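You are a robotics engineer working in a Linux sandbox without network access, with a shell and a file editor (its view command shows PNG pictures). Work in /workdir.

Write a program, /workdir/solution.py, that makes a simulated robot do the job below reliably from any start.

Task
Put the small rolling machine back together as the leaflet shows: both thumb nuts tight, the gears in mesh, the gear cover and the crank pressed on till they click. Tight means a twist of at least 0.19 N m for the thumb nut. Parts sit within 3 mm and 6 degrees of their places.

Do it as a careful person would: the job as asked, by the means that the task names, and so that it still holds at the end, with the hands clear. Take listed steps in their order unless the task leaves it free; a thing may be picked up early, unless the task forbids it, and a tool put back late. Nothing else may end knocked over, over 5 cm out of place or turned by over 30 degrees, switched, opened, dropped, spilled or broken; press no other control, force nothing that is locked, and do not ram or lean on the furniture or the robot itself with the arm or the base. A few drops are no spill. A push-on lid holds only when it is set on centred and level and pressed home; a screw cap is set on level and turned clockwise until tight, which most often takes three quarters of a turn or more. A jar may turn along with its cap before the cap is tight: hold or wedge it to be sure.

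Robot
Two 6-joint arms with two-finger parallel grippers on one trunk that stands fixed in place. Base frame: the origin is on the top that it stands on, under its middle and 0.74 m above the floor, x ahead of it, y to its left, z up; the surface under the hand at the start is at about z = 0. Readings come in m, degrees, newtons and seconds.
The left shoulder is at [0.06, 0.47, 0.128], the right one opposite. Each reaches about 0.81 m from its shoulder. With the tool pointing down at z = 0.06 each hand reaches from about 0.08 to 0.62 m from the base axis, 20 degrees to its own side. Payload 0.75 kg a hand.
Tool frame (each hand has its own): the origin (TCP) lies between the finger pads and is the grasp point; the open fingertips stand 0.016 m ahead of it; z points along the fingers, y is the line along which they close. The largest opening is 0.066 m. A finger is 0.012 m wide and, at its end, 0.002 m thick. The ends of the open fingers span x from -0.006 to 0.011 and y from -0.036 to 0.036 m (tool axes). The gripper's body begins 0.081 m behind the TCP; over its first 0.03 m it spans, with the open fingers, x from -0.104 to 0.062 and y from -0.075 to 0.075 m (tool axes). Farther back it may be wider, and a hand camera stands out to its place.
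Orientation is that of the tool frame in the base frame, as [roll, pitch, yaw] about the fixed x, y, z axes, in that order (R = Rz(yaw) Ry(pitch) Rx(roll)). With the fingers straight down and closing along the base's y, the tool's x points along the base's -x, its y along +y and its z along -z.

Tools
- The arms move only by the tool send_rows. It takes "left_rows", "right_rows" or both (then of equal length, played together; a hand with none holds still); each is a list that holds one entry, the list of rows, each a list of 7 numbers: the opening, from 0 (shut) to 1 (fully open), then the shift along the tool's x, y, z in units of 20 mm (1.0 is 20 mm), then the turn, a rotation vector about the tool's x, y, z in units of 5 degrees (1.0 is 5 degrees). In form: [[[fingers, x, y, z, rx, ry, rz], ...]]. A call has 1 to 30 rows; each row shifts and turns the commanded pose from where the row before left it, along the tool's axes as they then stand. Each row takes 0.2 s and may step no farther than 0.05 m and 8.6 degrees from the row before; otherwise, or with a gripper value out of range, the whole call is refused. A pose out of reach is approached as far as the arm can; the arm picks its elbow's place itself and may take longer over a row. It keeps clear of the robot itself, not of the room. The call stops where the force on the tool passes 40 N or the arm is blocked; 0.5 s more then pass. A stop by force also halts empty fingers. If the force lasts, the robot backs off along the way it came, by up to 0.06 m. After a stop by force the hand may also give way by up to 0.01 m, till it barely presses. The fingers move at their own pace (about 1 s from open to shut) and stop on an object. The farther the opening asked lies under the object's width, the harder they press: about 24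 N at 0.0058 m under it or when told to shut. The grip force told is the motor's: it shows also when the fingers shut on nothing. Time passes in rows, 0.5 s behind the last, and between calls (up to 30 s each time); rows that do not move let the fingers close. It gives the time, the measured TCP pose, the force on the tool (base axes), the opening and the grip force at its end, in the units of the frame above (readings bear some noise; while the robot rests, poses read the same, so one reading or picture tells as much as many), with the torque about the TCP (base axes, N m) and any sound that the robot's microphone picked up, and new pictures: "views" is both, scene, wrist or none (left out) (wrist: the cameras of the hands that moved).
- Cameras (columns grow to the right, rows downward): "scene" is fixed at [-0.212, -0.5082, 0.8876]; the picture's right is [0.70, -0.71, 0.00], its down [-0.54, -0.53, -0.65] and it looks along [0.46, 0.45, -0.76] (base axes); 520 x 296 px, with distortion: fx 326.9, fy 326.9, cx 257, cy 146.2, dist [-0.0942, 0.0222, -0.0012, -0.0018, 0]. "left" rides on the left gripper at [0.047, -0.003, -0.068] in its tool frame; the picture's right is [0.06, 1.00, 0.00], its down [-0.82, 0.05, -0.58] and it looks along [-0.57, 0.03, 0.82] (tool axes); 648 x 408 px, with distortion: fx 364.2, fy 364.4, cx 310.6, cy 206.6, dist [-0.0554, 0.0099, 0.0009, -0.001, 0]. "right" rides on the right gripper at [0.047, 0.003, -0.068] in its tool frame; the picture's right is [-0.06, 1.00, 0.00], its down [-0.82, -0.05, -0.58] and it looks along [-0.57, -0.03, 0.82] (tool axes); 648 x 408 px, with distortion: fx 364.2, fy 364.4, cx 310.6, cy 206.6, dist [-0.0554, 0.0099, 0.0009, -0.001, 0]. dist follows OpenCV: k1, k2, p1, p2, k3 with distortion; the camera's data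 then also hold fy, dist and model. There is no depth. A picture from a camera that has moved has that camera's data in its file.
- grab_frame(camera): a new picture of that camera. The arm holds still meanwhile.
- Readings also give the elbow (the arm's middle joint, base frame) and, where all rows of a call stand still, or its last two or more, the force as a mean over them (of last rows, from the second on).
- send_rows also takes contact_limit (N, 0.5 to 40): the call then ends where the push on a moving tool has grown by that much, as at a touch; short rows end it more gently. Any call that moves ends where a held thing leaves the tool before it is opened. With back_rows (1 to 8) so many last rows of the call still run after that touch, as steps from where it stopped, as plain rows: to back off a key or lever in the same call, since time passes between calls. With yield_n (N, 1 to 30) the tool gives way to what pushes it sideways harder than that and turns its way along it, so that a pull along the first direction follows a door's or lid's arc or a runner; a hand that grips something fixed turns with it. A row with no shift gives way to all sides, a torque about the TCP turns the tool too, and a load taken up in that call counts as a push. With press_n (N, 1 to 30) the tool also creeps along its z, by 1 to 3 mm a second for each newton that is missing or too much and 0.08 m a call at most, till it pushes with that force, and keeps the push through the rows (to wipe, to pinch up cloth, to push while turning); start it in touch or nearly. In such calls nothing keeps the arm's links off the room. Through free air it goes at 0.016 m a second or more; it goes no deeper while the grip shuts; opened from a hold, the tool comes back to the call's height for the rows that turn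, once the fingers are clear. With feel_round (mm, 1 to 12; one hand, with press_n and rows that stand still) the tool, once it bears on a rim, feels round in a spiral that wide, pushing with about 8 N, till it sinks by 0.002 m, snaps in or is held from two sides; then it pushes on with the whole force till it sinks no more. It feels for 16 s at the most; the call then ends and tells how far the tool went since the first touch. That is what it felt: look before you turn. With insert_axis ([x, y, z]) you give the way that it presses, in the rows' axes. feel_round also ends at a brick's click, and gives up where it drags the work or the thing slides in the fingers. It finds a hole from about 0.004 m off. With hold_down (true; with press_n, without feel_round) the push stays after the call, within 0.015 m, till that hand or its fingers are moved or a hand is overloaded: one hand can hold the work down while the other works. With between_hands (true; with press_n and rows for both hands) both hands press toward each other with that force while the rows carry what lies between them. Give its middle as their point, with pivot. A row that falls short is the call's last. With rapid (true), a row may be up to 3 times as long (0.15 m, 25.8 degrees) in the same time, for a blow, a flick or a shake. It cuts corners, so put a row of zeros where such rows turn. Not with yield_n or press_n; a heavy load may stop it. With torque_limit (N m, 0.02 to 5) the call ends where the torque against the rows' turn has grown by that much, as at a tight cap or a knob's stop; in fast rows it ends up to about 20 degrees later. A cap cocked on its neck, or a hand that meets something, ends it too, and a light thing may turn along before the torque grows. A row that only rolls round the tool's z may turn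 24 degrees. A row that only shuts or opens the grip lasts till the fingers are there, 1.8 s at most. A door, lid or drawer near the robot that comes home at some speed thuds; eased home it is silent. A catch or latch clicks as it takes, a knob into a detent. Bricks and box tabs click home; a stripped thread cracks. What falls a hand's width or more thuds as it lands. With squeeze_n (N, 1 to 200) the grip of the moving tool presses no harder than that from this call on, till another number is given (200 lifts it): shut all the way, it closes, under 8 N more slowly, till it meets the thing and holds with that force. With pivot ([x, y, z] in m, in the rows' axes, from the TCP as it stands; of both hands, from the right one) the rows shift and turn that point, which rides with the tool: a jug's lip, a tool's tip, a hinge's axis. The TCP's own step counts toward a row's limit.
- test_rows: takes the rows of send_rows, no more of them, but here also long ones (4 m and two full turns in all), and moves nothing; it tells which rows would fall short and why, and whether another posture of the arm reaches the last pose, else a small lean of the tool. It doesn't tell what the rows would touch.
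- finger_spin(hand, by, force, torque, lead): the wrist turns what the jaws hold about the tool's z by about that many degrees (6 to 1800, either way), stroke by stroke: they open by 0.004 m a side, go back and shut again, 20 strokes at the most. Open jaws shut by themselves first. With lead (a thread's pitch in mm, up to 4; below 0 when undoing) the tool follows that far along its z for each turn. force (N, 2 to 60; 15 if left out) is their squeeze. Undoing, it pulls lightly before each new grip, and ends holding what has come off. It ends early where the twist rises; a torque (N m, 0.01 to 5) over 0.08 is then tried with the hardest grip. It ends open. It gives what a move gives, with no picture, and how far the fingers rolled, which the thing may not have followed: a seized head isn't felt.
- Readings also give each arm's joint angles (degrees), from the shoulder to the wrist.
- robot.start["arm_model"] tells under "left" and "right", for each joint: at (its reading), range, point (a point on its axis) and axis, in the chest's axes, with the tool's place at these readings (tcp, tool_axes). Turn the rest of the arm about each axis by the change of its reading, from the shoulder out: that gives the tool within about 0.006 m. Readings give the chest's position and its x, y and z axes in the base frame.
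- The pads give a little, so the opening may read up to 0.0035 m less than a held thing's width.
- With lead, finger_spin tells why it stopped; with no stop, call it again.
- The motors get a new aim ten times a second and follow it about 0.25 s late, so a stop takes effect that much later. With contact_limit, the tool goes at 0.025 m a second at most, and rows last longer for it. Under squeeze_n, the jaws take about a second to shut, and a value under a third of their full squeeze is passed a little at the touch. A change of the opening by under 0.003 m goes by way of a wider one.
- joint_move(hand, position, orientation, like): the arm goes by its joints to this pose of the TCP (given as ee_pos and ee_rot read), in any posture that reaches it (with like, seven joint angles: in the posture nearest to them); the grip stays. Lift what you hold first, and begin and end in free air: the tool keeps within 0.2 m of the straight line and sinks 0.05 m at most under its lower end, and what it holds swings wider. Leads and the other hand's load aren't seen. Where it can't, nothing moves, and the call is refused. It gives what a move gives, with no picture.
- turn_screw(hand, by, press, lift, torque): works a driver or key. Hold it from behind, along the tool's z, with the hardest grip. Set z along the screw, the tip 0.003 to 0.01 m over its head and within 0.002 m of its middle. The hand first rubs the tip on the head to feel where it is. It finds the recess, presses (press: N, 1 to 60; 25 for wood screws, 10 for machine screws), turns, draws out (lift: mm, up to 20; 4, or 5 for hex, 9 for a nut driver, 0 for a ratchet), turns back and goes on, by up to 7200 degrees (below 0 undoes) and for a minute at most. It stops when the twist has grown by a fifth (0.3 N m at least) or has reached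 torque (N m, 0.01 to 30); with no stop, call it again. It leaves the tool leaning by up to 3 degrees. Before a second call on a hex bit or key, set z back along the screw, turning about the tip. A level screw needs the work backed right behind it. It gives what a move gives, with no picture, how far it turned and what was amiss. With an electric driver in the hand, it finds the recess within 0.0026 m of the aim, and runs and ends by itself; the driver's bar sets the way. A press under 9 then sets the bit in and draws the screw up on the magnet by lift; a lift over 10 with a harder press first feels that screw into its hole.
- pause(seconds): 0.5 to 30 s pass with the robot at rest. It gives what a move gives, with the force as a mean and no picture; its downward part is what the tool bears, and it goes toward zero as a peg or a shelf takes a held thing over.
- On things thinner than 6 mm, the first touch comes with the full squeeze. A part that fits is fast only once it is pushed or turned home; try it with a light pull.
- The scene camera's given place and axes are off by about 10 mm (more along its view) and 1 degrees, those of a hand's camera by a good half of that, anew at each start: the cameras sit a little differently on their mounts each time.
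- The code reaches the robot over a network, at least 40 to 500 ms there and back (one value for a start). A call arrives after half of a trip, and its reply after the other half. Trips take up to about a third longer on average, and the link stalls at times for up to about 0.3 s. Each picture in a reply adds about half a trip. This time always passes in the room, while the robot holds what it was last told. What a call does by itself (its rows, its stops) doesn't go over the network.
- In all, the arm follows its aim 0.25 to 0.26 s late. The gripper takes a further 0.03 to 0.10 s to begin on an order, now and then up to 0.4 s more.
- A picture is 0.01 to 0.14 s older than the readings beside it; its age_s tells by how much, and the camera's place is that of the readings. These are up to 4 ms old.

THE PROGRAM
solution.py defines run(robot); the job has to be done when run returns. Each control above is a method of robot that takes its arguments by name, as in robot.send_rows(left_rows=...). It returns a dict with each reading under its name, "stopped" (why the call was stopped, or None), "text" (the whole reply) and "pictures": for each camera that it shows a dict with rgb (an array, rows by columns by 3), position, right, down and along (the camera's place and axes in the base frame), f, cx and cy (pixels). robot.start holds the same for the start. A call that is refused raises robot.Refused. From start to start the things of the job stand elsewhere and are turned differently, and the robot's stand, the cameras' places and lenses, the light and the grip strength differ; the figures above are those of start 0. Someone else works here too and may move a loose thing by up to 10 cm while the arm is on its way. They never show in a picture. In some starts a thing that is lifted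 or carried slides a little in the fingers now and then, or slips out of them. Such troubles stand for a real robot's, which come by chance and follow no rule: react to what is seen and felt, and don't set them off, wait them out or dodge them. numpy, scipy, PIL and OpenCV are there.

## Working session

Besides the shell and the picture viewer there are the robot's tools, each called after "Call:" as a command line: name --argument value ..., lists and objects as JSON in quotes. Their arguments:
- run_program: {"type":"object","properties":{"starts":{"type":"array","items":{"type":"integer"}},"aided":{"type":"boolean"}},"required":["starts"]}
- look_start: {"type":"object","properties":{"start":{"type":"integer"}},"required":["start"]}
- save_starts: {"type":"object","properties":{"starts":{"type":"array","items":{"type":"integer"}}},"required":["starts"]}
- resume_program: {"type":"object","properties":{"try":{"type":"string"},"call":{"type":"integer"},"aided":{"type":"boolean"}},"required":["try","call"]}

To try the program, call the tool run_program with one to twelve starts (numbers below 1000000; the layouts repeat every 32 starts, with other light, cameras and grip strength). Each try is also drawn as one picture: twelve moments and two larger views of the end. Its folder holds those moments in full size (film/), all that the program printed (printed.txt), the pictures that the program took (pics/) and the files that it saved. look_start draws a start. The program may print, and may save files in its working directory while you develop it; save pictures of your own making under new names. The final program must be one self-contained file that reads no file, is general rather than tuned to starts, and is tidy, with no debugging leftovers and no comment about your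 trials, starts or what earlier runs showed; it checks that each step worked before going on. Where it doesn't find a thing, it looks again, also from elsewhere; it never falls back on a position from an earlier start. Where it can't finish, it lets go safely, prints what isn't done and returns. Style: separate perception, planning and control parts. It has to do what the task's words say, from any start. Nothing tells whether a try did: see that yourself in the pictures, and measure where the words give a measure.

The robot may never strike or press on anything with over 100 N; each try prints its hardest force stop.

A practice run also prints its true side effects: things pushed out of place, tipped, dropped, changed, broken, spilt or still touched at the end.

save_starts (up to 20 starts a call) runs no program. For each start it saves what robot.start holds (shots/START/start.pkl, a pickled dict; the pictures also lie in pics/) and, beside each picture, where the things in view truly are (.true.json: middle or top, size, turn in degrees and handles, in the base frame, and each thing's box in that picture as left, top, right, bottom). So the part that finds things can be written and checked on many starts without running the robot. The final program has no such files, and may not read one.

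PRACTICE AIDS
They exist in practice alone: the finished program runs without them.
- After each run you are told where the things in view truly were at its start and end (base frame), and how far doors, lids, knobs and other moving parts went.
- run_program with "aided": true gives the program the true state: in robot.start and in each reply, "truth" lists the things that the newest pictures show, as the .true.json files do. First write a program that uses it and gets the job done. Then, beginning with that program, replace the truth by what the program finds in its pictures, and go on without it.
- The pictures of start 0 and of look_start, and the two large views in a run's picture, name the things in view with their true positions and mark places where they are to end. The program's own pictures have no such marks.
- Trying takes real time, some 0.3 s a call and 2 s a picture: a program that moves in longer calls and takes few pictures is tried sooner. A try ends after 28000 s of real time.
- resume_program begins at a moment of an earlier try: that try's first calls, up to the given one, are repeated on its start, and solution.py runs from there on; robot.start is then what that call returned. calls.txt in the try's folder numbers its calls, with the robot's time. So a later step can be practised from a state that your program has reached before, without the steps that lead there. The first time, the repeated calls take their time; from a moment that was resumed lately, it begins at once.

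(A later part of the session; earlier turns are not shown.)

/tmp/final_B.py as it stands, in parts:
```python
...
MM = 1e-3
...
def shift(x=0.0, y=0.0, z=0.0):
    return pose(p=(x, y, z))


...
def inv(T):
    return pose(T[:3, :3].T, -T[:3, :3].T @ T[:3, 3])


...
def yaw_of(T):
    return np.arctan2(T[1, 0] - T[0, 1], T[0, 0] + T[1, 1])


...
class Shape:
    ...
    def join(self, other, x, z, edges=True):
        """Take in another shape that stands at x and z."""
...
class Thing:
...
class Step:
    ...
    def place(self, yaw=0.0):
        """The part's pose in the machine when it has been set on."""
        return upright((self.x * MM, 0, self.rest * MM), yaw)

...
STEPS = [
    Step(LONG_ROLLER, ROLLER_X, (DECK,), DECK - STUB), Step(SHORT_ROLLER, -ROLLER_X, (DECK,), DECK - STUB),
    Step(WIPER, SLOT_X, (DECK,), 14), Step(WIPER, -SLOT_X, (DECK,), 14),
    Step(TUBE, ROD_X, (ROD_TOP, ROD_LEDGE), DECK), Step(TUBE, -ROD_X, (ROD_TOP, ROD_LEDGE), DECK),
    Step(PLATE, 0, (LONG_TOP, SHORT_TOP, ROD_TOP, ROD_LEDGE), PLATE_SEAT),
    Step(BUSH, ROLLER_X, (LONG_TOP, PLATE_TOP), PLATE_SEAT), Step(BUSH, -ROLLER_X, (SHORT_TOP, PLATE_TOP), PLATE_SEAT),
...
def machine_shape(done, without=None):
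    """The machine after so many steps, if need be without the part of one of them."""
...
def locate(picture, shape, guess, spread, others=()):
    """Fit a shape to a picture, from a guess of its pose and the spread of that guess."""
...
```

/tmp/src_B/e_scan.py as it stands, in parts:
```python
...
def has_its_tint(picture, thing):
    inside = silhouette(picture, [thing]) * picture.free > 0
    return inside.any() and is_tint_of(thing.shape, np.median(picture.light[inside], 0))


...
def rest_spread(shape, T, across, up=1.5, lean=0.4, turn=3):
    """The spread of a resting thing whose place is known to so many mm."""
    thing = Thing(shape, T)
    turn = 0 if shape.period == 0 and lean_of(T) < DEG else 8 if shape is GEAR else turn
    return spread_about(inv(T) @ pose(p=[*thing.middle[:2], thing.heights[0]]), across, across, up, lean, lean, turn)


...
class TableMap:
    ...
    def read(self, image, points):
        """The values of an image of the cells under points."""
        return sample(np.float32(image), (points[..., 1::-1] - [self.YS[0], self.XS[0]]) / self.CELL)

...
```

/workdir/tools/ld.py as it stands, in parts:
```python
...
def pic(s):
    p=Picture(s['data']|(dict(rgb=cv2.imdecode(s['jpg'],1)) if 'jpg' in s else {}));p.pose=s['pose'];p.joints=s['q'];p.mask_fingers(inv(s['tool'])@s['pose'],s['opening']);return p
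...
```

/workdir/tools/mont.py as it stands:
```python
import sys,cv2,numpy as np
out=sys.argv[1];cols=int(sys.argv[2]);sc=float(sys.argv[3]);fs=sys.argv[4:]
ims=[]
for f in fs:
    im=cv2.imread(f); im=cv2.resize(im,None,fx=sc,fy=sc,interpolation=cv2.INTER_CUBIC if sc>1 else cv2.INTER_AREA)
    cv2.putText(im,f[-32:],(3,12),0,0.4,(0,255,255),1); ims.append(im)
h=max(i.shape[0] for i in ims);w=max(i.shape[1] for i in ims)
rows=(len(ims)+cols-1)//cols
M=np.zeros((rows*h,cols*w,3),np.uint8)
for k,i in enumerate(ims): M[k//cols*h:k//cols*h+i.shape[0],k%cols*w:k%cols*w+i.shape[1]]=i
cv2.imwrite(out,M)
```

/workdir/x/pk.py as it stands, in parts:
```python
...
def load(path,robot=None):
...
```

View /tmp/g.png

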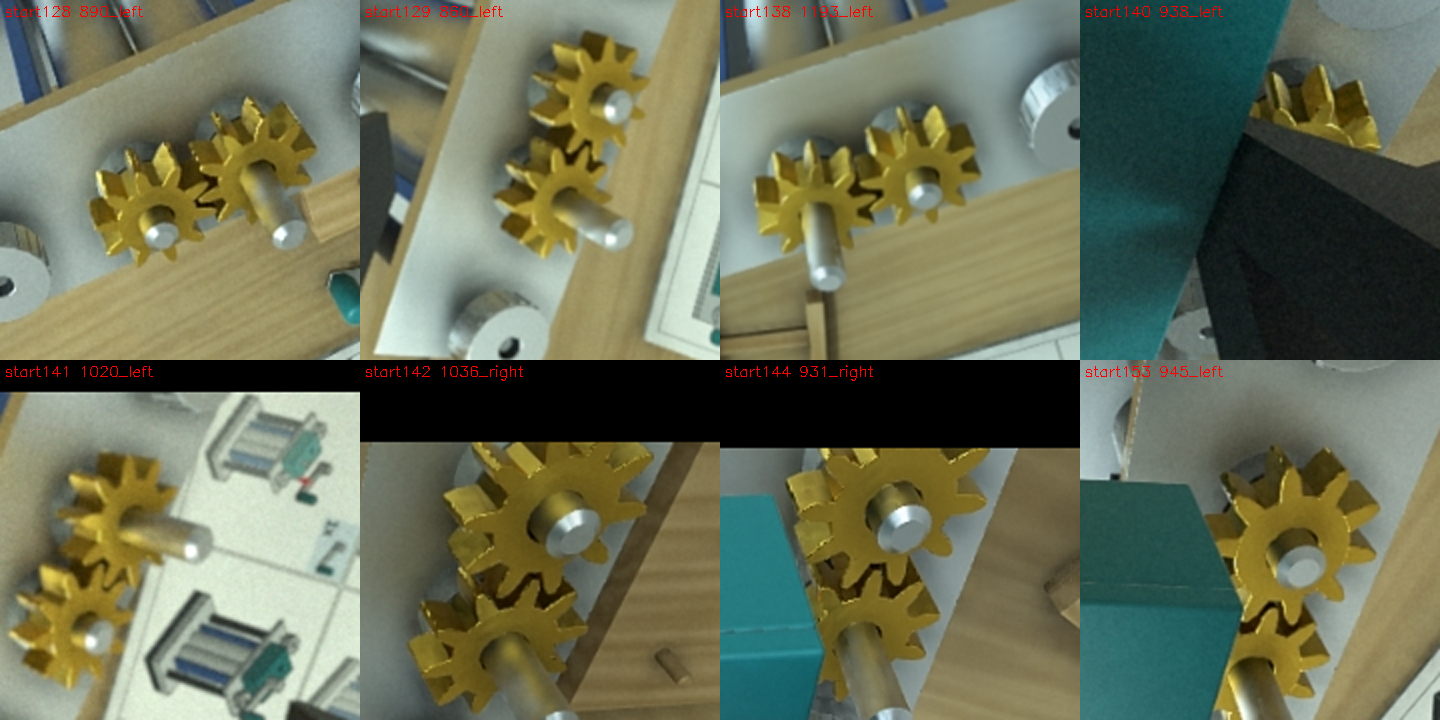

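Call:
run_program --starts '[154,155,156,157,158,159,130,131]'

```text
start 154: the program ran to its end; ended at 1782 s after 943 calls; force stops 0; side effects: none; picture: runs/060_start154/film.png
truly, at the start (base frame, m): end housing middle [0.107, 0.258, 0.078], turned -113.0 degrees; long roller middle [0.293, 0.348, 0.093], turned -70.0 degrees; short roller middle [0.314, 0.291, 0.085], turned -70.0 degrees; side plate middle [0.299, 0.052, 0.015], turned -96.0 degrees; blue wiper middle [0.227, 0.324, 0.066], turned -70.0 degrees; spacer tube middle [0.334, 0.235, 0.075], turned -70.0 degrees; nylon bush middle [0.201, -0.182, 0.007], turned -24.0 degrees; brass gear middle [0.385, 0.05, 0.005], turned -38.0 degrees; blue wiper middle [0.248, 0.267, 0.066], turned -70.0 degrees; spacer tube middle [0.268, 0.211, 0.075], turned -70.0 degrees; nylon bush middle [0.454, -0.183, 0.007], turned -159.0 degrees; brass gear middle [0.153, -0.133, 0.005], turned 51.0 degrees; thumb nut middle [0.426, -0.254, 0.009], turned -134.0 degrees; thumb nut middle [0.189, 0.085, 0.009], turned -85.0 degrees; gear cover middle [0.18, -0.013, 0.013], turned -41.0 degrees; crank middle [0.454, 0.071, 0.018], turned -64.0 degrees
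truly, at the end (base frame, m): end housing middle [0.107, 0.259, 0.078], turned -114.0 degrees; long roller middle [0.101, 0.247, 0.099], turned -128.0 degrees; short roller middle [0.113, 0.272, 0.091], turned 19.0 degrees; side plate middle [0.107, 0.259, 0.139], turned -115.0 degrees; blue wiper middle [0.094, 0.23, 0.074], turned -115.0 degrees; spacer tube middle [0.13, 0.308, 0.081], turned 3.0 degrees; blue wiper middle [0.121, 0.289, 0.074], turned 65.0 degrees; spacer tube middle [0.085, 0.21, 0.081], turned -129.0 degrees; thumb nut middle [0.13, 0.309, 0.15], turned 149.0 degrees; thumb nut middle [0.085, 0.21, 0.15], turned -128.0 degrees; gear cover middle [0.107, 0.259, 0.155], turned -114.0 degrees; crank middle [0.087, 0.218, 0.187], turned -115.0 degrees; clear barrel middle [0.34, -0.46, 0.056], turned -90.0 degrees; knurled head middle [0.33, -0.38, 0.011], turned -90.0 degrees; teal end cap middle [0.32, -0.315, 0.008], turned 90.0 degrees; white piston middle [0.24, -0.34, 0.008], turned -90.0 degrees

start 155: the program ran to its end; ended at 758 s after 436 calls; force stops 0; side effects: none; picture: runs/060_start155/film.png
truly, at the start (base frame, m): end housing middle [0.121, 0.18, 0.078], turned 166.0 degrees; long roller middle [0.352, 0.344, 0.093], turned -61.0 degrees; short roller middle [0.381, 0.291, 0.085], turned -61.0 degrees; side plate middle [0.435, -0.019, 0.015], turned -83.0 degrees; blue wiper middle [0.291, 0.31, 0.066], turned -61.0 degrees; spacer tube middle [0.41, 0.238, 0.075], turned -61.0 degrees; nylon bush middle [0.382, 0.114, 0.007], turned 69.0 degrees; brass gear middle [0.332, -0.048, 0.005], turned -28.0 degrees; blue wiper middle [0.319, 0.258, 0.066], turned -61.0 degrees; spacer tube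 middle [0.348, 0.205, 0.075], turned -61.0 degrees; nylon bush middle [0.361, -0.111, 0.007], turned -145.0 degrees; brass gear middle [0.076, -0.182, 0.005], turned 46.0 degrees; thumb nut middle [0.454, -0.151, 0.009], turned 147.0 degrees; thumb nut middle [0.273, 0.017, 0.009], turned -67.0 degrees; gear cover middle [0.341, -0.218, 0.013], turned -48.0 degrees; crank middle [0.456, 0.095, 0.018], turned -161.0 degrees
truly, at the end (base frame, m): end housing middle [0.121, 0.18, 0.078], turned 166.0 degrees; long roller middle [0.109, 0.184, 0.099], turned -86.0 degrees; side plate middle [0.121, 0.18, 0.139], turned 166.0 degrees; blue wiper middle [0.09, 0.188, 0.074], turned 166.0 degrees; spacer tube middle [0.173, 0.167, 0.081], turned -44.0 degrees; nylon bush middle [0.382, 0.114, 0.007], turned 69.0 degrees; brass gear middle [0.332, -0.048, 0.005], turned -28.0 degrees; spacer tube middle [0.069, 0.194, 0.081], turned -46.0 degrees; nylon bush middle [0.361, -0.111, 0.007], turned -145.0 degrees; brass gear middle [0.076, -0.182, 0.005], turned 46.0 degrees; thumb nut middle [0.454, -0.151, 0.009], turned 147.0 degrees; thumb nut middle [0.273, 0.017, 0.009], turned -67.0 degrees; gear cover middle [0.341, -0.218, 0.013], turned -48.0 degrees; crank middle [0.456, 0.095, 0.018], turned -161.0 degrees; clear barrel middle [0.34, -0.46, 0.056], turned -90.0 degrees; knurled head middle [0.33, -0.38, 0.011], turned -90.0 degrees
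Stopped: the side plate is lost. Not fitted: side plate, nylon bush, nylon bush, thumb nut, thumb nut, brass gear, brass gear, gear cover, crank.

start 156: the program ran to its end; ended at 1930 s after 992 calls; force stops 0; side effects: none; picture: runs/060_start156/film.png
truly, at the start (base frame, m): end housing middle [0.248, 0.122, 0.078], turned -97.0 degrees; long roller middle [0.389, 0.391, 0.093], turned -89.0 degrees; short roller middle [0.39, 0.331, 0.085], turned -89.0 degrees; side plate middle [0.347, -0.035, 0.015], turned -125.0 degrees; blue wiper middle [0.319, 0.391, 0.066], turned -89.0 degrees; spacer tube middle [0.39, 0.271, 0.075], turned -89.0 degrees; brass gear middle [0.212, -0.161, 0.005], turned 119.0 degrees; blue wiper middle [0.32, 0.331, 0.066], turned -89.0 degrees; spacer tube middle [0.32, 0.271, 0.075], turned -89.0 degrees; brass gear middle [0.155, 0.074, 0.005], turned -53.0 degrees; thumb nut middle [0.379, -0.206, 0.009], turned -79.0 degrees; thumb nut middle [0.164, -0.005, 0.009], turned -173.0 degrees; gear cover middle [0.185, -0.284, 0.013], turned 129.0 degrees; crank middle [0.379, 0.063, 0.018], turned 2.0 degrees; pine rest middle [0.347, -0.035, 0.006], turned -125.0 degrees; pine parts block middle [0.355, 0.331, 0.02], turned -89.0 degrees
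truly, at the end (base frame, m): end housing middle [0.246, 0.123, 0.078], turned -97.0 degrees; long roller middle [0.245, 0.109, 0.099], turned -157.0 degrees; short roller middle [0.248, 0.135, 0.091], turned -158.0 degrees; side plate middle [0.246, 0.122, 0.139], turned -97.0 degrees; blue wiper middle [0.243, 0.09, 0.074], turned -97.0 degrees; spacer tube middle [0.24, 0.069, 0.081], turned -138.0 degrees; blue wiper middle [0.25, 0.155, 0.074], turned -97.0 degrees; spacer tube middle [0.253, 0.176, 0.081], turned -137.0 degrees; thumb nut middle [0.253, 0.176, 0.15], turned -144.0 degrees; thumb nut middle [0.24, 0.069, 0.15], turned 108.0 degrees; gear cover middle [0.246, 0.122, 0.155], turned -97.0 degrees; crank middle [0.241, 0.076, 0.187], turned -97.0 degrees; clear barrel middle [0.29, -0.51, 0.056], turned -90.0 degrees; knurled head middle [0.28, -0.43, 0.011], turned -90.0 degrees; pine parts block middle [0.353, 0.332, 0.02], turned -90.0 degrees; brass die middle [0.19, -0.52, 0.006], turned -90.0 degrees

start 157: the program ran to its end; ended at 1570 s after 901 calls; force stops 0; side effects: none; picture: runs/060_start157/film.png
truly, at the start (base frame, m): end housing middle [0.32, 0.119, 0.078], turned 65.0 degrees; long roller middle [0.295, 0.391, 0.093], turned -89.0 degrees; short roller middle [0.296, 0.331, 0.085], turned -89.0 degrees; side plate middle [0.397, -0.112, 0.015], turned -60.0 degrees; blue wiper middle [0.225, 0.39, 0.066], turned -89.0 degrees; spacer tube middle [0.297, 0.271, 0.075], turned -89.0 degrees; nylon bush middle [0.44, 0.203, 0.007], turned -72.0 degrees; brass gear middle [0.215, -0.106, 0.005], turned -56.0 degrees; blue wiper middle [0.226, 0.33, 0.066], turned -89.0 degrees; spacer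 tube middle [0.227, 0.27, 0.075], turned -89.0 degrees; nylon bush middle [0.172, -0.159, 0.007], turned -36.0 degrees; brass gear middle [0.256, -0.038, 0.005], turned -97.0 degrees; thumb nut middle [0.22, 0.167, 0.009], turned -99.0 degrees; thumb nut middle [0.201, -0.046, 0.009], turned -158.0 degrees; gear cover middle [0.4, -0.274, 0.013], turned 96.0 degrees; crank middle [0.146, 0.127, 0.018], turned 170.0 degrees
truly, at the end (base frame, m): end housing middle [0.318, 0.119, 0.078], turned 63.0 degrees; long roller middle [0.323, 0.131, 0.099], turned -147.0 degrees; short roller middle [0.311, 0.108, 0.091], turned 167.0 degrees; side plate middle [0.317, 0.119, 0.139], turned 63.0 degrees; blue wiper middle [0.303, 0.091, 0.074], turned 63.0 degrees; spacer tube middle [0.342, 0.168, 0.081], turned -145.0 degrees; blue wiper middle [0.332, 0.148, 0.074], turned 63.0 degrees; spacer tube middle [0.293, 0.071, 0.081], turned -164.0 degrees; thumb nut middle [0.342, 0.167, 0.15], turned -73.0 degrees; thumb nut middle [0.293, 0.071, 0.15], turned 169.0 degrees; gear cover middle [0.317, 0.119, 0.155], turned -117.0 degrees; crank middle [0.338, 0.16, 0.187], turned 63.0 degrees; clear barrel middle [0.29, -0.51, 0.056], turned -90.0 degrees; knurled head middle [0.28, -0.43, 0.011], turned -90.0 degrees; teal end cap middle [0.27, -0.365, 0.008], turned 90.0 degrees; pine parts block middle [0.259, 0.332, 0.02], turned -90.0 degrees

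start 158: the program ran to its end; ended at 2142 s after 953 calls; force stops 0; side effects: none; picture: runs/060_start158/film.png
truly, at the start (base frame, m): end housing middle [0.122, 0.146, 0.078], turned 6.0 degrees; long roller middle [0.251, 0.412, 0.093], turned -97.0 degrees; short roller middle [0.244, 0.352, 0.085], turned -97.0 degrees; side plate middle [0.313, -0.024, 0.015], turned -77.0 degrees; blue wiper middle [0.182, 0.42, 0.066], turned -97.0 degrees; spacer tube middle [0.237, 0.293, 0.075], turned -97.0 degrees; nylon bush middle [0.259, 0.196, 0.007], turned 111.0 degrees; brass gear middle [0.31, 0.144, 0.005], turned 10.0 degrees; blue wiper middle [0.175, 0.361, 0.066], turned -97.0 degrees; spacer tube middle [0.168, 0.301, 0.075], turned -97.0 degrees; nylon bush middle [0.143, -0.079, 0.007], turned -110.0 degrees; brass gear middle [0.071, -0.196, 0.005], turned -179.0 degrees; thumb nut middle [0.183, -0.228, 0.009], turned 27.0 degrees; thumb nut middle [0.094, -0.009, 0.009], turned 68.0 degrees; gear cover middle [0.187, 0.019, 0.013], turned -111.0 degrees; crank middle [0.249, 0.516, 0.018], turned -89.0 degrees
truly, at the end (base frame, m): end housing middle [0.122, 0.15, 0.078], turned 4.0 degrees; long roller middle [0.136, 0.151, 0.099], turned -104.0 degrees; short roller middle [0.109, 0.15, 0.091], turned -71.0 degrees; side plate middle [0.122, 0.151, 0.139], turned 4.0 degrees; blue wiper middle [0.09, 0.148, 0.074], turned 3.0 degrees; spacer tube middle [0.176, 0.154, 0.081], turned -38.0 degrees; blue wiper middle [0.154, 0.152, 0.074], turned -178.0 degrees; spacer tube middle [0.068, 0.146, 0.081], turned 157.0 degrees; thumb nut middle [0.068, 0.146, 0.15], turned -34.0 degrees; thumb nut middle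 [0.176, 0.154, 0.15], turned -13.0 degrees; gear cover middle [0.122, 0.151, 0.155], turned 4.0 degrees; crank middle [0.168, 0.153, 0.187], turned 4.0 degrees; clear barrel middle [0.24, -0.46, 0.056], turned -90.0 degrees; knurled head middle [0.23, -0.38, 0.011], turned -90.0 degrees; pine parts block middle [0.208, 0.357, 0.02], turned -96.0 degrees; teal end cap middle [0.22, -0.315, 0.008], turned 90.0 degrees

start 159: the program ran to its end; ended at 1611 s after 861 calls; force stops 0; side effects: none; picture: runs/060_start159/film.png
truly, at the start (base frame, m): end housing middle [0.144, 0.088, 0.078], turned 3.0 degrees; long roller middle [0.265, 0.37, 0.093], turned -90.0 degrees; short roller middle [0.265, 0.31, 0.085], turned -90.0 degrees; side plate middle [0.314, -0.059, 0.015], turned -67.0 degrees; blue wiper middle [0.195, 0.37, 0.066], turned -90.0 degrees; spacer tube middle [0.265, 0.25, 0.075], turned -90.0 degrees; nylon bush middle [0.255, 0.171, 0.007], turned -13.0 degrees; brass gear middle [0.262, 0.059, 0.005], turned -179.0 degrees; blue wiper middle [0.195, 0.31, 0.066], turned -90.0 degrees; spacer tube middle [0.195, 0.25, 0.075], turned -90.0 degrees; nylon bush middle [0.337, -0.206, 0.007], turned 122.0 degrees; brass gear middle [-0.023, -0.156, 0.005], turned -18.0 degrees; thumb nut middle [0.142, -0.004, 0.009], turned 99.0 degrees; thumb nut middle [0.31, 0.131, 0.009], turned 110.0 degrees; gear cover middle [0.161, -0.158, 0.013], turned 169.0 degrees; crank middle [0.365, 0.393, 0.018], turned 35.0 degrees
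truly, at the end (base frame, m): end housing middle [0.143, 0.094, 0.078], turned 1.0 degrees; long roller middle [0.156, 0.094, 0.099], turned -121.0 degrees; short roller middle [0.13, 0.094, 0.091], turned -45.0 degrees; side plate middle [0.143, 0.095, 0.139], turned 1.0 degrees; blue wiper middle [0.175, 0.095, 0.074], turned 180.0 degrees; spacer tube middle [0.089, 0.094, 0.081], turned -32.0 degrees; blue wiper middle [0.11, 0.093, 0.074], turned -179.0 degrees; spacer tube middle [0.196, 0.095, 0.081], turned -47.0 degrees; thumb nut middle [0.089, 0.093, 0.15], turned 69.0 degrees; thumb nut middle [0.197, 0.095, 0.15], turned 84.0 degrees; gear cover middle [0.143, 0.095, 0.155], turned -179.0 degrees; crank middle [0.189, 0.095, 0.187], turned 1.0 degrees; clear barrel middle [0.24, -0.51, 0.056], turned -90.0 degrees; knurled head middle [0.23, -0.43, 0.011], turned -90.0 degrees; teal end cap middle [0.22, -0.365, 0.008], turned 90.0 degrees; pine parts block middle [0.228, 0.311, 0.02], turned -90.0 degrees

start 130: the program ran to its end; ended at 1728 s after 936 calls; force stops 0; side effects: none; picture: runs/060_start130/film.png
truly, at the start (base frame, m): end housing middle [0.201, 0.124, 0.078], turned -76.0 degrees; long roller middle [0.244, 0.393, 0.093], turned -101.0 degrees; short roller middle [0.232, 0.334, 0.085], turned -101.0 degrees; side plate middle [0.295, -0.035, 0.015], turned -64.0 degrees; blue wiper middle [0.175, 0.406, 0.066], turned -101.0 degrees; spacer tube middle [0.221, 0.275, 0.075], turned -101.0 degrees; nylon bush middle [0.112, 0.203, 0.007], turned 27.0 degrees; brass gear middle [0.252, -0.314, 0.005], turned 121.0 degrees; blue wiper middle [0.164, 0.348, 0.066], turned -101.0 degrees; spacer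 tube middle [0.152, 0.289, 0.075], turned -101.0 degrees; nylon bush middle [0.361, 0.118, 0.007], turned 30.0 degrees; brass gear middle [0.295, 0.089, 0.005], turned 68.0 degrees; thumb nut middle [0.447, -0.123, 0.009], turned 163.0 degrees; thumb nut middle [0.304, -0.206, 0.009], turned -78.0 degrees; gear cover middle [0.093, -0.082, 0.013], turned -85.0 degrees; crank middle [0.217, 0.501, 0.018], turned -154.0 degrees
truly, at the end (base frame, m): end housing middle [0.2, 0.129, 0.078], turned -74.0 degrees; long roller middle [0.204, 0.116, 0.099], turned -149.0 degrees; short roller middle [0.197, 0.142, 0.091], turned -149.0 degrees; side plate middle [0.2, 0.13, 0.139], turned -75.0 degrees; blue wiper middle [0.192, 0.16, 0.074], turned -74.0 degrees; spacer tube middle [0.215, 0.078, 0.081], turned -108.0 degrees; blue wiper middle [0.209, 0.098, 0.074], turned -74.0 degrees; spacer tube middle [0.186, 0.181, 0.081], turned 60.0 degrees; thumb nut middle [0.186, 0.181, 0.15], turned 164.0 degrees; thumb nut middle [0.215, 0.077, 0.15], turned -98.0 degrees; gear cover middle [0.2, 0.13, 0.155], turned -74.0 degrees; crank middle [0.213, 0.085, 0.187], turned -74.0 degrees; clear barrel middle [0.24, -0.51, 0.056], turned -90.0 degrees; pine parts block middle [0.196, 0.343, 0.02], turned -101.0 degrees; extruder leaflet middle [0.514, -0.65, 0.133], turned -90.0 degrees; rolling machine leaflet middle [0.52, 0.134, 0.133], turned -89.0 degrees

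start 131: the program ran to its end; ended at 1728 s after 876 calls; force stops 0; side effects: none; picture: runs/060_start131/film.png
truly, at the start (base frame, m): end housing middle [0.109, 0.181, 0.078], turned -26.0 degrees; long roller middle [0.274, 0.409, 0.093], turned -99.0 degrees; short roller middle [0.265, 0.35, 0.085], turned -99.0 degrees; side plate middle [0.389, -0.097, 0.015], turned -100.0 degrees; spacer tube middle [0.255, 0.291, 0.075], turned -99.0 degrees; nylon bush middle [0.213, 0.209, 0.007], turned 42.0 degrees; brass gear middle [0.126, -0.062, 0.005], turned -22.0 degrees; blue wiper middle [0.196, 0.361, 0.066], turned -99.0 degrees; spacer tube middle [0.186, 0.302, 0.075], turned -99.0 degrees; nylon bush middle [0.415, 0.06, 0.007], turned -10.0 degrees; brass gear middle [0.302, -0.088, 0.005], turned -103.0 degrees; thumb nut middle [0.361, 0.125, 0.009], turned -131.0 degrees; thumb nut middle [0.16, 0.003, 0.009], turned 95.0 degrees; gear cover middle [0.207, 0.061, 0.013], turned 173.0 degrees; crank middle [0.331, 0.037, 0.018], turned 56.0 degrees; clear barrel middle [0.29, -0.51, 0.056], turned -90.0 degrees
truly, at the end (base frame, m): end housing middle [0.113, 0.185, 0.078], turned -25.0 degrees; long roller middle [0.125, 0.179, 0.099], turned -146.0 degrees; short roller middle [0.101, 0.19, 0.091], turned -87.0 degrees; side plate middle [0.113, 0.185, 0.139], turned -26.0 degrees; blue wiper middle [0.084, 0.2, 0.074], turned -25.0 degrees; spacer tube middle [0.064, 0.209, 0.081], turned -89.0 degrees; blue wiper middle [0.142, 0.172, 0.074], turned 154.0 degrees; spacer tube middle [0.162, 0.162, 0.081], turned -103.0 degrees; thumb nut middle [0.162, 0.162, 0.15], turned 117.0 degrees; thumb nut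 middle [0.064, 0.209, 0.15], turned -2.0 degrees; gear cover middle [0.113, 0.185, 0.155], turned 154.0 degrees; crank middle [0.155, 0.166, 0.187], turned -25.0 degrees; clear barrel middle [0.29, -0.51, 0.056], turned -90.0 degrees; knurled head middle [0.28, -0.43, 0.011], turned -90.0 degrees; teal end cap middle [0.27, -0.365, 0.008], turned 90.0 degrees; pine parts block middle [0.228, 0.356, 0.02], turned -99.0 degrees
```

```bash
cd /workdir; cd runs/060_start155; ls pics/*.png | xargs -n1 basename | sort -n | tail -62 | tr '\n' ' '; python /workdir/tools/mont.py /tmp/m.png 4 0.6 $(ls pics/*.png | sort -t/ -k2 -n | tail -50 | head -16); grep -v send_rows calls.txt | tail -5
```

```text
307_left.png 309_left.png 334_left.png 337_left.png 341_left.png 350_left.png 352_left.png 367_left.png 369_right.png 372_left.png 374_left.png 376_left.png 378_left.png 381_left.png 383_left.png 385_left.png 387_left.png 389_left.png 391_left.png 393_left.png 396_left.png 398_left.png 400_left.png 402_left.png 404_left.png 407_left.png 409_left.png 411_left.png 413_left.png 415_left.png 417_left.png 419_left.png 422_left.png 424_left.png 426_left.png 428_left.png 430_left.png 433_left.png 435_left.png 437_left.png 439_left.png 441_left.png 443_left.png 445_left.png 447_left.png 449_left.png 452_left.png 454_left.png 456_left.png 458_left.png 460_left.png 462_left.png 465_right.png 467_right.png 469_right.png 472_right.png 474_right.png 476_right.png 479_left.png 481_left.png 483_left.png 485_left.png 1 0.9 s joint_move
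2 1.8 s joint_move
328 514.0 s joint_move
```

View /tmp/m.png

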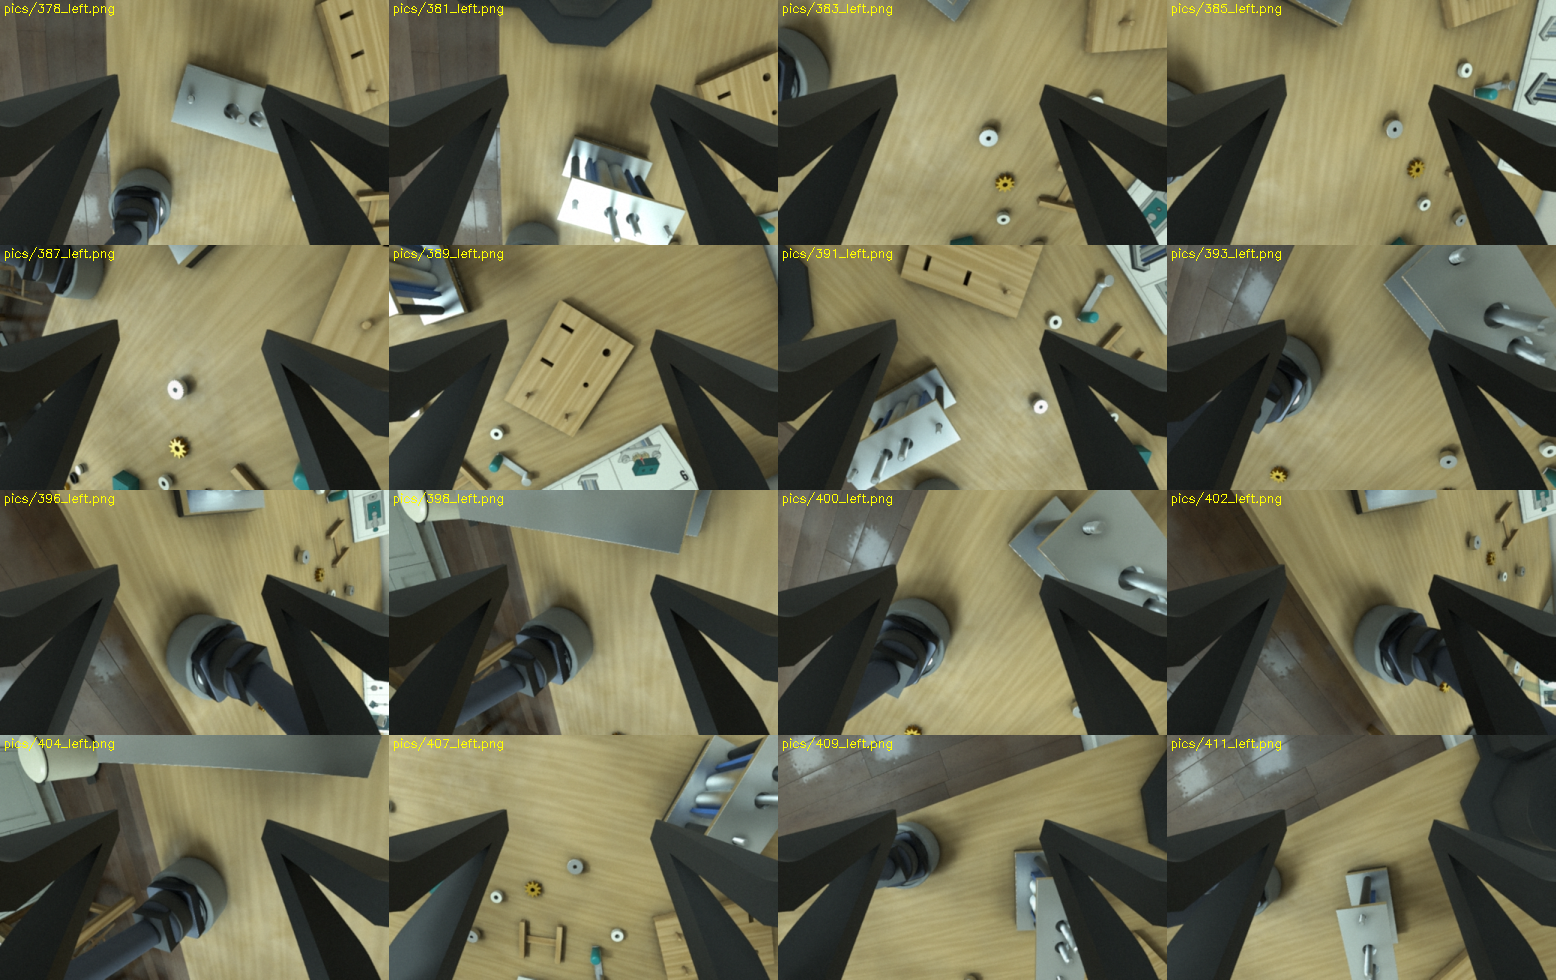

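```bash
cd /workdir/runs/060_start155; python /workdir/tools/mont.py /tmp/m.png 3 0.7 pics/{341,350,352,367,372,374}_left.png; sed -n 305,332p calls.txt | tr '\n' ';'; for f in 350 352 367; do cut -c1-45 pics/${f}_left.json; echo; done; cd /workdir; sed -n 150,260p src/e_scan.py
```

```text
305 478.6 s send_rows;306 480.3 s send_rows;307 481.9 s send_rows;308 482.6 s send_rows;309 489.7 s send_rows;310 490.5 s send_rows;311 494.7 s send_rows;312 495.6 s send_rows;313 496.8 s send_rows;314 498.2 s send_rows;315 499.3 s send_rows;316 500.3 s send_rows;317 501.5 s send_rows;318 502.4 s send_rows;319 504.0 s send_rows;320 505.2 s send_rows;321 506.1 s send_rows;322 506.9 s send_rows;323 508.6 s send_rows;324 509.4 s send_rows;325 510.4 s send_rows;326 511.2 s send_rows;327 513.2 s send_rows;328 514.0 s joint_move;329 514.7 s send_rows;330 516.3 s send_rows;331 517.1 s send_rows;332 520.3 s send_rows;{"position": [0.4473, -0.038, 0.121], "right"

{"position": [0.1269, 0.1848, 0.2842], "right

{"position": [0.1015, 0.1893, 0.2571], "right

    """The spread of a thing whose outline was matched as if on the table; it may lie on another, or lean on it."""
    sight = unit(eye - thing.middle)
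    across = unit(np.cross(sight, X))
    pivot = inv(thing.pose) @ pose(np.c_[across, np.cross(sight, across), sight], thing.middle)
    turn = 3 + 4 * MM / thing.shape.size / DEG
    return spread_about(pivot, 2.5, 2.5, 9, turn + 3, turn + 3, turn)


def sightings(overhead, shape, rest, spread_of, known=(), least=0.62):
    """Fits of the things of one shape that a picture seems to show, apart from known things."""
    picture, fits = overhead.picture, []
    for score, T in overhead.candidates(shape, rest, 3 if shape.corners.max() > 0.03 else 6):
        near = [other for other in known if other.distance(T[:3, 3]) < 0.25]
        thing = on_top(Thing(shape, T), picture.pose[:3, 3] - T[:3, 3], near) if score > 0.3 else None
        if thing is None or not stands_free(picture, thing, near):
            continue
        fit = locate(picture, shape, thing.pose, spread_of(thing), near)
        thing.pose = fit.pose
        if fit.support > least and is_new(thing, near) and has_its_tint(picture, thing):
            fits.append(fit)
    return fits


class Search:
    """Gathers the sightings of the parts as they are laid out from many pictures and weighs them."""

    SURE, LIKELY = 0.55, 0.12

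    def __init__(self):
        self.hunches = []

    def add(self, picture):
        def spread_of(thing):
            return rest_spread(thing.shape, thing.pose, 2.5)

        overhead, sure = Overhead(picture), self.found(self.SURE)
        for shape in self.missing(self.SURE):
            for fit in sightings(overhead, shape, laid_out(shape), spread_of, sure):
                thing, merit = Thing(shape, flat(fit.pose) @ laid_out(shape)), fit.support - 0.6
                if abs((fit.pose - thing.pose)[2, 3]) < 6 * MM:
                    self.hunches.append((thing, merit, merit / norm(thing.middle - picture.pose[:3, 3]) ** 2))

    def found(self, least=LIKELY):
        """The things that were seen well enough, no two in one place and no more than there are."""
        def total(thing):
            return sum(merit for other, merit, _ in self.hunches
                       if other.shape is thing.shape and norm(other.middle - thing.middle) < 15 * MM)

        chosen = []
        for thing, _, quality in sorted(self.hunches, key=lambda hunch: (-round(total(hunch[0]), 6), -hunch[2])):
            room = sum(other.shape is thing.shape for other in chosen) < LOOSE[thing.shape]
            if room and total(thing) >= least and all(other.distance(thing.middle) > 5 * MM for other in chosen):
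                chosen.append(thing)
        return chosen

    def missing(self, least=LIKELY):
        shapes = [thing.shape for thing in self.found(least)]
        return [shape for shape, count in LOOSE.items() if shapes.count(shape) < count]


def column_map(pictures, shape, grid, known=()):
    """For each cell of a grid, how much of the column over it has the colour of a wiper or a tube."""
    hits, seen = 0, 3
    for picture in pictures:
        alike = silhouette(picture, [thing for thing in known if thing.shape in (shape, MAST, FOOT)])
        mask = picture.colours["blue" if shape is WIPER else "black"] & (cv2.dilate(alike, np.ones((7, 7))) == 0)
        for z in (0.035, 0.06, 0.085, 0.108):
            hit, shown = picture.look_up(mask, grid + z * Z)
            hits, seen = hits + hit, seen + shown
    return hits / seen


def standing(pictures, shape, near, known):
    """Poses in which a wiper or a tube may stand on end within 0.2 m of a place."""
    if shape in (WIPER, TUBE):
        grid = sheet_of(*near[:2, None] + np.arange(-80, 81) * 2.5 * MM)
        columns = cv2.blur(column_map(pictures, shape, grid, known), (2, 2))
        for _ in range(2):
            place = grid.reshape(-1, 3)[columns.argmax()]
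            if columns.max() > 0.2:
                yield from (upright(place, yaw) for yaw in np.arange(0, shape.period or 1, 30 * DEG))
            columns *= norm(grid - place) > 18 * MM


def turned(thing):
    """Poses in which a thing rests at the same place, but another way up or round."""
    centre, heading = thing.shape.skin.mean(0), yaw_to(thing.pose[:, 2])
    for rest in resting(thing.shape):
        for yaw in np.arange(0, 2 * np.pi if lean_of(rest) > DEG else thing.shape.period or 1, 30 * DEG):
            T = upright((0, 0, 0), heading + yaw) @ rest
            yield pose(p=(apply(thing.pose, centre) - apply(T, centre)) * [1, 1, 0]) @ T


def resting_fits(picture, shape, guesses, known):
    """Fits of a thing that rests level, on the table or on a known thing, at about these poses."""
    things = [on_top(Thing(shape, T), Z, known) for T in guesses]
    return [locate(picture, shape, thing.pose, rest_spread(shape, thing.pose, 5, 2, 1.5, 10), known)
            for thing in things if thing]


def hunches(picture, shape, known):
    """Fits of what in a picture may be a lost thing, which can lie any way up."""
    overhead, eye = Overhead(picture), picture.pose[:3, 3]
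    fits = [fit for rest in resting(shape)
            for fit in sightings(overhead, shape, rest, lambda thing: loose_spread(thing, eye), known, 0.4)]
    ends = resting_fits(picture, shape, standing([picture], shape, overhead.grid.mean((0, 1)), known), known)
    return fits + [fit for fit in ends if fit.support > 0.4 and is_new(Thing(shape, fit.pose), known)]


def identify(pictures, thing, known):
    """(support, pose) of what fits all the pictures best, at about the place of a hunch."""
```

View /tmp/m.png

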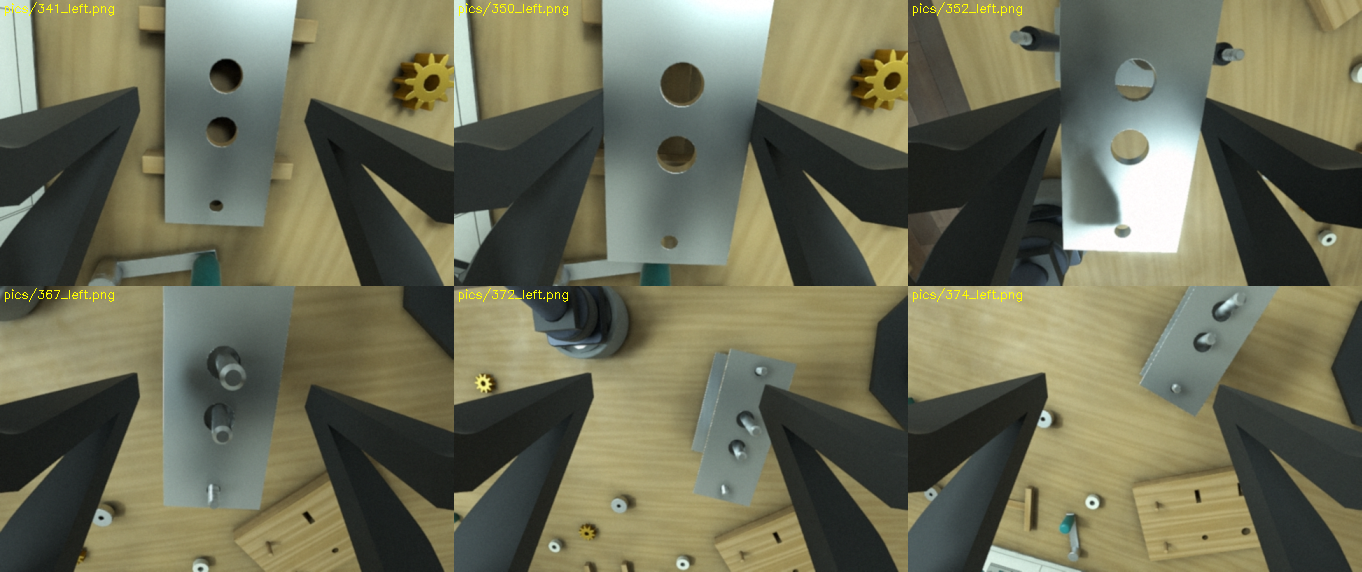

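```bash
cd /workdir; grep -h "# send_rows" runs/05[0-8]*/log.txt | grep -i "left the\|leaves\|slip\|lost\|no longer" | sed 's/^[0-9]* *//' | cut -c1-220 | sort | uniq -c | sort -rn | head -8; grep -B3 -A2 "DROPPED" runs/058_start96/log.txt | cut -c1-260; grep -n "def rest_spread" -A12 src/*.py; grep -n "def is_new" -A14 src/e_scan.py; for f in runs/0[45]*/log.txt; do awk -v f=$f '/ pick /{p=$1;st="carry"} /inspection/{st="lookout"} / hover /{st="fit"} /FORCED/{forced=1} /DROPPED/{if(!forced) print f, $3,$4, st, $1-p; forced=0}' $f; done
```

```text
      3 # send_rows stopped in row 8 (left hand): the held thing left the tool; the commanded pose is now the measured one
      2 # send_rows stopped in row 10 (left hand): the held thing left the tool; the commanded pose is now the measured one
      1 # send_rows stopped in row 9 (left hand): the held thing left the tool; the commanded pose is now the measured one
      1 # send_rows stopped in row 7 (right hand): the held thing left the tool; the commanded pose is now the measured one
      1 # send_rows stopped in row 5 (left hand): the held thing left the tool; the commanded pose is now the measured one
      1 # send_rows stopped in row 18 (right hand): the held thing left the tool; the commanded pose is now the measured one
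      1 # send_rows stopped in row 12 (left hand): the held thing left the tool; the commanded pose is now the measured one
      1 # send_rows stopped in row 10 (right hand): the held thing left the tool; the commanded pose is now the measured one
141    trk 44 see_load blue wiper 0.86 86 [-4.3  0.7 -3.5  0.2  4.   0. ]
141 inspection [ 35.38 -35.45  25.  ] 0 cost 3.50
142    # send_rows stopped in row 10 (left hand): the held thing left the tool; the commanded pose is now the measured one
142 DROPPED blue wiper [309.35 327.87 149.14]
148 retook aim [-0.28 -0.78 -0.22  0.07  0.26 -0.12] [-0.23 -0.47 -0.17  0.06  0.2  -0.07]
149 sweep left 0.714
--
339    trk 83 see_load side plate 0.91 139 [ 0.1  0.2  0.1 -0.3  0.   0.1]
339 inspection [0. 0. 0.] 90 cost 2.86
340    # send_rows stopped in row 8 (left hand): the held thing left the tool; the commanded pose is now the measured one
340 DROPPED side plate [199.56  24.39 190.73]
346 retook aim [-0.02 -0.33 -2.12 -0.24  0.96 -0.57] [ 0.01 -0.48 -0.66 -0.24  0.13 -0.49]
347 sweep left 0.659
src/e_scan.py:142:def rest_spread(shape, T, across, up=1.5, lean=0.4, turn=3):
src/e_scan.py-143-    """The spread of a resting thing whose place is known to so many mm."""
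src/e_scan.py-144-    thing = Thing(shape, T)
src/e_scan.py-145-    turn = 0 if shape.period == 0 and lean_of(T) < DEG else 8 if shape is GEAR else turn
src/e_scan.py-146-    return spread_about(inv(T) @ pose(p=[*thing.middle[:2], thing.heights[0]]), across, across, up, lean, lean, turn)
src/e_scan.py-147-
src/e_scan.py-148-
src/e_scan.py-149-def loose_spread(thing, eye):
src/e_scan.py-150-    """The spread of a thing whose outline was matched as if on the table; it may lie on another, or lean on it."""
src/e_scan.py-151-    sight = unit(eye - thing.middle)
src/e_scan.py-152-    across = unit(np.cross(sight, X))
src/e_scan.py-153-    pivot = inv(thing.pose) @ pose(np.c_[across, np.cross(sight, across), sight], thing.middle)
src/e_scan.py-154-    turn = 3 + 4 * MM / thing.shape.size / DEG
120:def is_new(thing, known):
121-    """Whether a thing takes other room than the known things do."""
122-    skin = thing.skin[::3]
123-    return all(np.mean(other.distance(skin) < 1.5 * MM) < 0.5 for other in known)
124-
125-
126-def is_borne(thing, known):
127-    """Whether a thing rests on the table or on a known thing."""
128-    lowest = thing.heights[0]
129-    return abs(lowest) < 8 * MM or lowest > 0 and any(other.distance(thing.skin).min() < 7 * MM for other in known)
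130-
131-
132-def on_top(thing, way, known):
133-    """A thing raised along a way until it is out of the known things; None if that is far."""
134-    sight, skin = way / way[2], thing.skin[::3]
runs/040_start32/log.txt gear cover carry 3
runs/040_start45/log.txt side plate lookout 4
runs/046_start16/log.txt blue wiper lookout 3
runs/048_start24/log.txt crank [284.57 lookout 3
runs/050_start28/log.txt brass gear carry 2
runs/050_start30/log.txt brass gear lookout 3
runs/050_start31/log.txt thumb nut lookout 3
runs/052_start1/log.txt blue wiper lookout 3
runs/052_start5/log.txt spacer tube carry 1
runs/052_start7/log.txt blue wiper lookout 235
runs/053_start33/log.txt crank [397.05 lookout 3
runs/053_start34/log.txt blue wiper carry 3
runs/053_start83/log.txt thumb nut carry 1
runs/054_start65/log.txt thumb nut lookout 3
runs/054_start65/log.txt thumb nut carry 1
runs/054_start65/log.txt gear cover lookout 3
runs/054_start66/log.txt brass gear lookout 3
runs/054_start68/log.txt thumb nut lookout 3
runs/054_start68/log.txt thumb nut carry 1
runs/054_start68/log.txt thumb nut carry 1
runs/054_start68/log.txt thumb nut lookout 3
runs/054_start68/log.txt crank [397.45 carry 1
runs/055_start66/log.txt brass gear carry 3
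runs/055_start82/log.txt brass gear lookout 3
runs/056_start38/log.txt thumb nut lookout 3
runs/058_start96/log.txt blue wiper lookout 3
runs/058_start96/log.txt side plate lookout 3
```

```bash
cd /workdir; grep -A1 "left the tool" runs/0[3-5]*/log.txt | grep -v "left the tool\|^--" | cut -c1-120 | grep -v DROPPED | head; grep -c "left the tool" runs/0[3-5]*/log.txt | awk -F: '{s+=$2} END{print s}'; sed -n 1,66p src/c_kit.py | cut -c1-130
```

```text
runs/040_start36/log.txt-687    loc 120 see thumb nut 0.74 96 [-3.7 -2.8 -1.5  0.   0.   0. ]
runs/044_start20/log.txt-122 NOTE Dropped('the short roller slipped out of the fingers') @ send:1573 < send:2482 < follo
26


# The kit, in mm.  Each part has its origin in its lowest face and z up; the
# machine's frame is that of the housing, with x toward the long roller.
DECK, ROD_TOP, PLATE_SEAT = 26, 156, 136
ROD_X, SLOT_X, ROLLER_X = 54, 32, 13
STUB, BARREL_TOP = 11, 120.5
TOOTH = 36 * DEG


def housing_shape():
    shape = Shape("end housing", 2.0).frame(66, 33, DECK, pitch=4).box(66, 33, 0, DECK)
    shape.ring(6.45, DECK, ROLLER_X, 1).ring(4.4, DECK, -ROLLER_X, 1)
    for side in (-1, 1):
        shape.frame(3.4, 10.45, DECK, side * SLOT_X, 1, 3).cylinder(3, DECK, ROD_TOP, side * ROD_X)
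        shape.flank(2.95, DECK + 8, 138, side * ROD_X, 5).ring(2.5, ROD_TOP, side * ROD_X)
    return shape


def roller_shape(name, length):
    shape = Shape(name, period=0).cylinder(4, 0, length - 1.5).cylinder(12.5, STUB + 0.5, BARREL_TOP - 0.5)
    shape.ring(12.05, BARREL_TOP).ring(12.5, STUB + 0.5).flank(12.5, STUB + 3, BARREL_TOP - 2, pitch=4)
    shape.ring(2.5, length).flank(4, BARREL_TOP + 2, length - 2, pitch=2).below().flank(4, 1.5, STUB - 1)
    return shape


def plate_shape():
    shape = Shape("side plate", 1.5, np.pi, True).box(66, 27, 0, 6).frame(66, 27, 6, pitch=3.5)
    for side in (-1, 1):
        shape.ring(7.4, 6, side * ROLLER_X).ring(3.6, 6, side * ROD_X)
    return shape


def gear_shape():
    shape = Shape("brass gear", 1.1, TOOTH, True).ring(4.38, 10, sign=1).cylinder(14.5, 0, 10)
    flank = np.array([[9.25, 2.95, 10], [9.56, 1.7, 10], [12.5, 1.53, 10], [14.9, 0.67, 10]])
    teeth = [np.vstack([flank, flank[::-1] * [1, -1, 1]]) @ rot(-k * TOOTH * Z) for k in range(10)]
    lines = [line for tooth in teeth for line in zip(tooth, tooth[1:])]
    for a, b in lines:
        shape.line(a, b, pitch=0.8)
    underside = shape.below().ring(4.38, 0, sign=-1)
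    for a, b in lines:
        underside.line(a - 10 * Z, b - 10 * Z, pitch=0.8)
    for tip in (tip for tooth in teeth for tip in tooth[3:5]):
        underside.line(tip, tip - 10 * Z)
    return shape


def cover_shape():
    shape = Shape("gear cover", 1.3, np.pi).box(34, 21, 0, 26).frame(34, 21, 26, pitch=2.5)
    underside = shape.ring(4.8, 26, ROLLER_X, 1).ring(4.8, 26, -ROLLER_X, 1).below()
    underside.frame(34, 21, 0, pitch=2.5).frame(31, 18, 0, sign=-1, pitch=2.5)
    for x, y in itertools.product((-34, 34), (-21, 21)):
        underside.line((x, y, 0), (x, y, 26), pitch=2.5)
    return shape


def crank_shape():
    shape = Shape("crank", 1.3).cylinder(8.4, 0, 18).ring(8.6, 18).flank(8.35, 2, 16)
    shape.cylinder(8.7, 4, 35, 65).ring(8.7, 34.3, 65).flank(8.85, 12, 32, 65, 2).box(32, 6.5, 0, 4, 40)
    shape.line((9, 6.55, 4), (56, 6.55, 4), pitch=2).line((9, -6.55, 4), (56, -6.55, 4), pitch=2)
    shape.below().ring(8.4, 0).line((9, 6.55, 0), (71, 6.55, 0), pitch=2).line((9, -6.55, 0), (71, -6.55, 0), pitch=2)
    return shape


HOUSING, WIPER, PLATE = housing_shape(), Bar("blue wiper", 3, 10, 120, 0.8), plate_shape()
```

```bash
cd /workdir; cat > tools/t_absent.py <<'E'
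# support of a part's fit where it is present (own check picture) and absent (check picture of the step before)
exec(open('/workdir/tools/ld.py').read())
import collections
res=collections.defaultdict(lambda:([],[]))
for d in sys.argv[1:]:
    S=pickle.load(open('/workdir/runs/%s/shots.pkl'%d,'rb'));seen=collections.Counter()
    for s in S:
        m=[f for f in s['fits'] if f[0].startswith('machine') or f[0]=='end housing']
        c=[f for f in s['fits'] if f[4] and '-' in f[4][0][0] and f[4][0][0].startswith('machine')]
        if not c: continue
        done,i=map(int,c[0][4][0][0][7:].split('-'))
        if done!=i or seen[i]: continue
        seen[i]+=1;p=pic(s);M=c[0][4][0][1];yaw=yaw_of(inv(M)@c[0][1])
        for absent,k in ((0,i),(1,i+1)):
            if k>14: continue
            step=STEPS[k];machine=Thing(machine_shape(k),M);place=M@step.place(0 if absent else yaw)
            g=[shift(z=(h-step.rest)*MM)@place for h in (step.rest,*step.gates)]
            f=max((locate(p,step.shape,T,rest_spread(step.shape,T,.8,4,1),[machine]) for T in g),key=lambda f:f.evidence)
            if f.count>15: res[k][absent].append('%.2f/%d%s'%(f.support,round((inv(place)@f.pose)[2,3]/MM),'' if has_its_tint(p,Thing(step.shape,f.pose)) else '!'))
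for k in sorted(res): print(k,STEPS[k].shape.name,'\n   here',' '.join(sorted(res[k][0])),'\n   gone',' '.join(sorted(res[k][1])))
E
time python tools/t_absent.py 056_start34 056_start38 056_start39 056_start41 056_start49 056_start51 056_start66 055_start82; grep -n "def has_its_tint" -A16 src/e_scan.py
```

```text
115:def has_its_tint(picture, thing):
116-    inside = silhouette(picture, [thing]) * picture.free > 0
117-    return inside.any() and is_tint_of(thing.shape, np.median(picture.light[inside], 0))
118-
119-
120-def is_new(thing, known):
121-    """Whether a thing takes other room than the known things do."""
122-    skin = thing.skin[::3]
123-    return all(np.mean(other.distance(skin) < 1.5 * MM) < 0.5 for other in known)
124-
125-
126-def is_borne(thing, known):
127-    """Whether a thing rests on the table or on a known thing."""
128-    lowest = thing.heights[0]
129-    return abs(lowest) < 8 * MM or lowest > 0 and any(other.distance(thing.skin).min() < 7 * MM for other in known)
130-
131-
real	0m0.729s
user	0m0.646s
sys	0m0.180s
```

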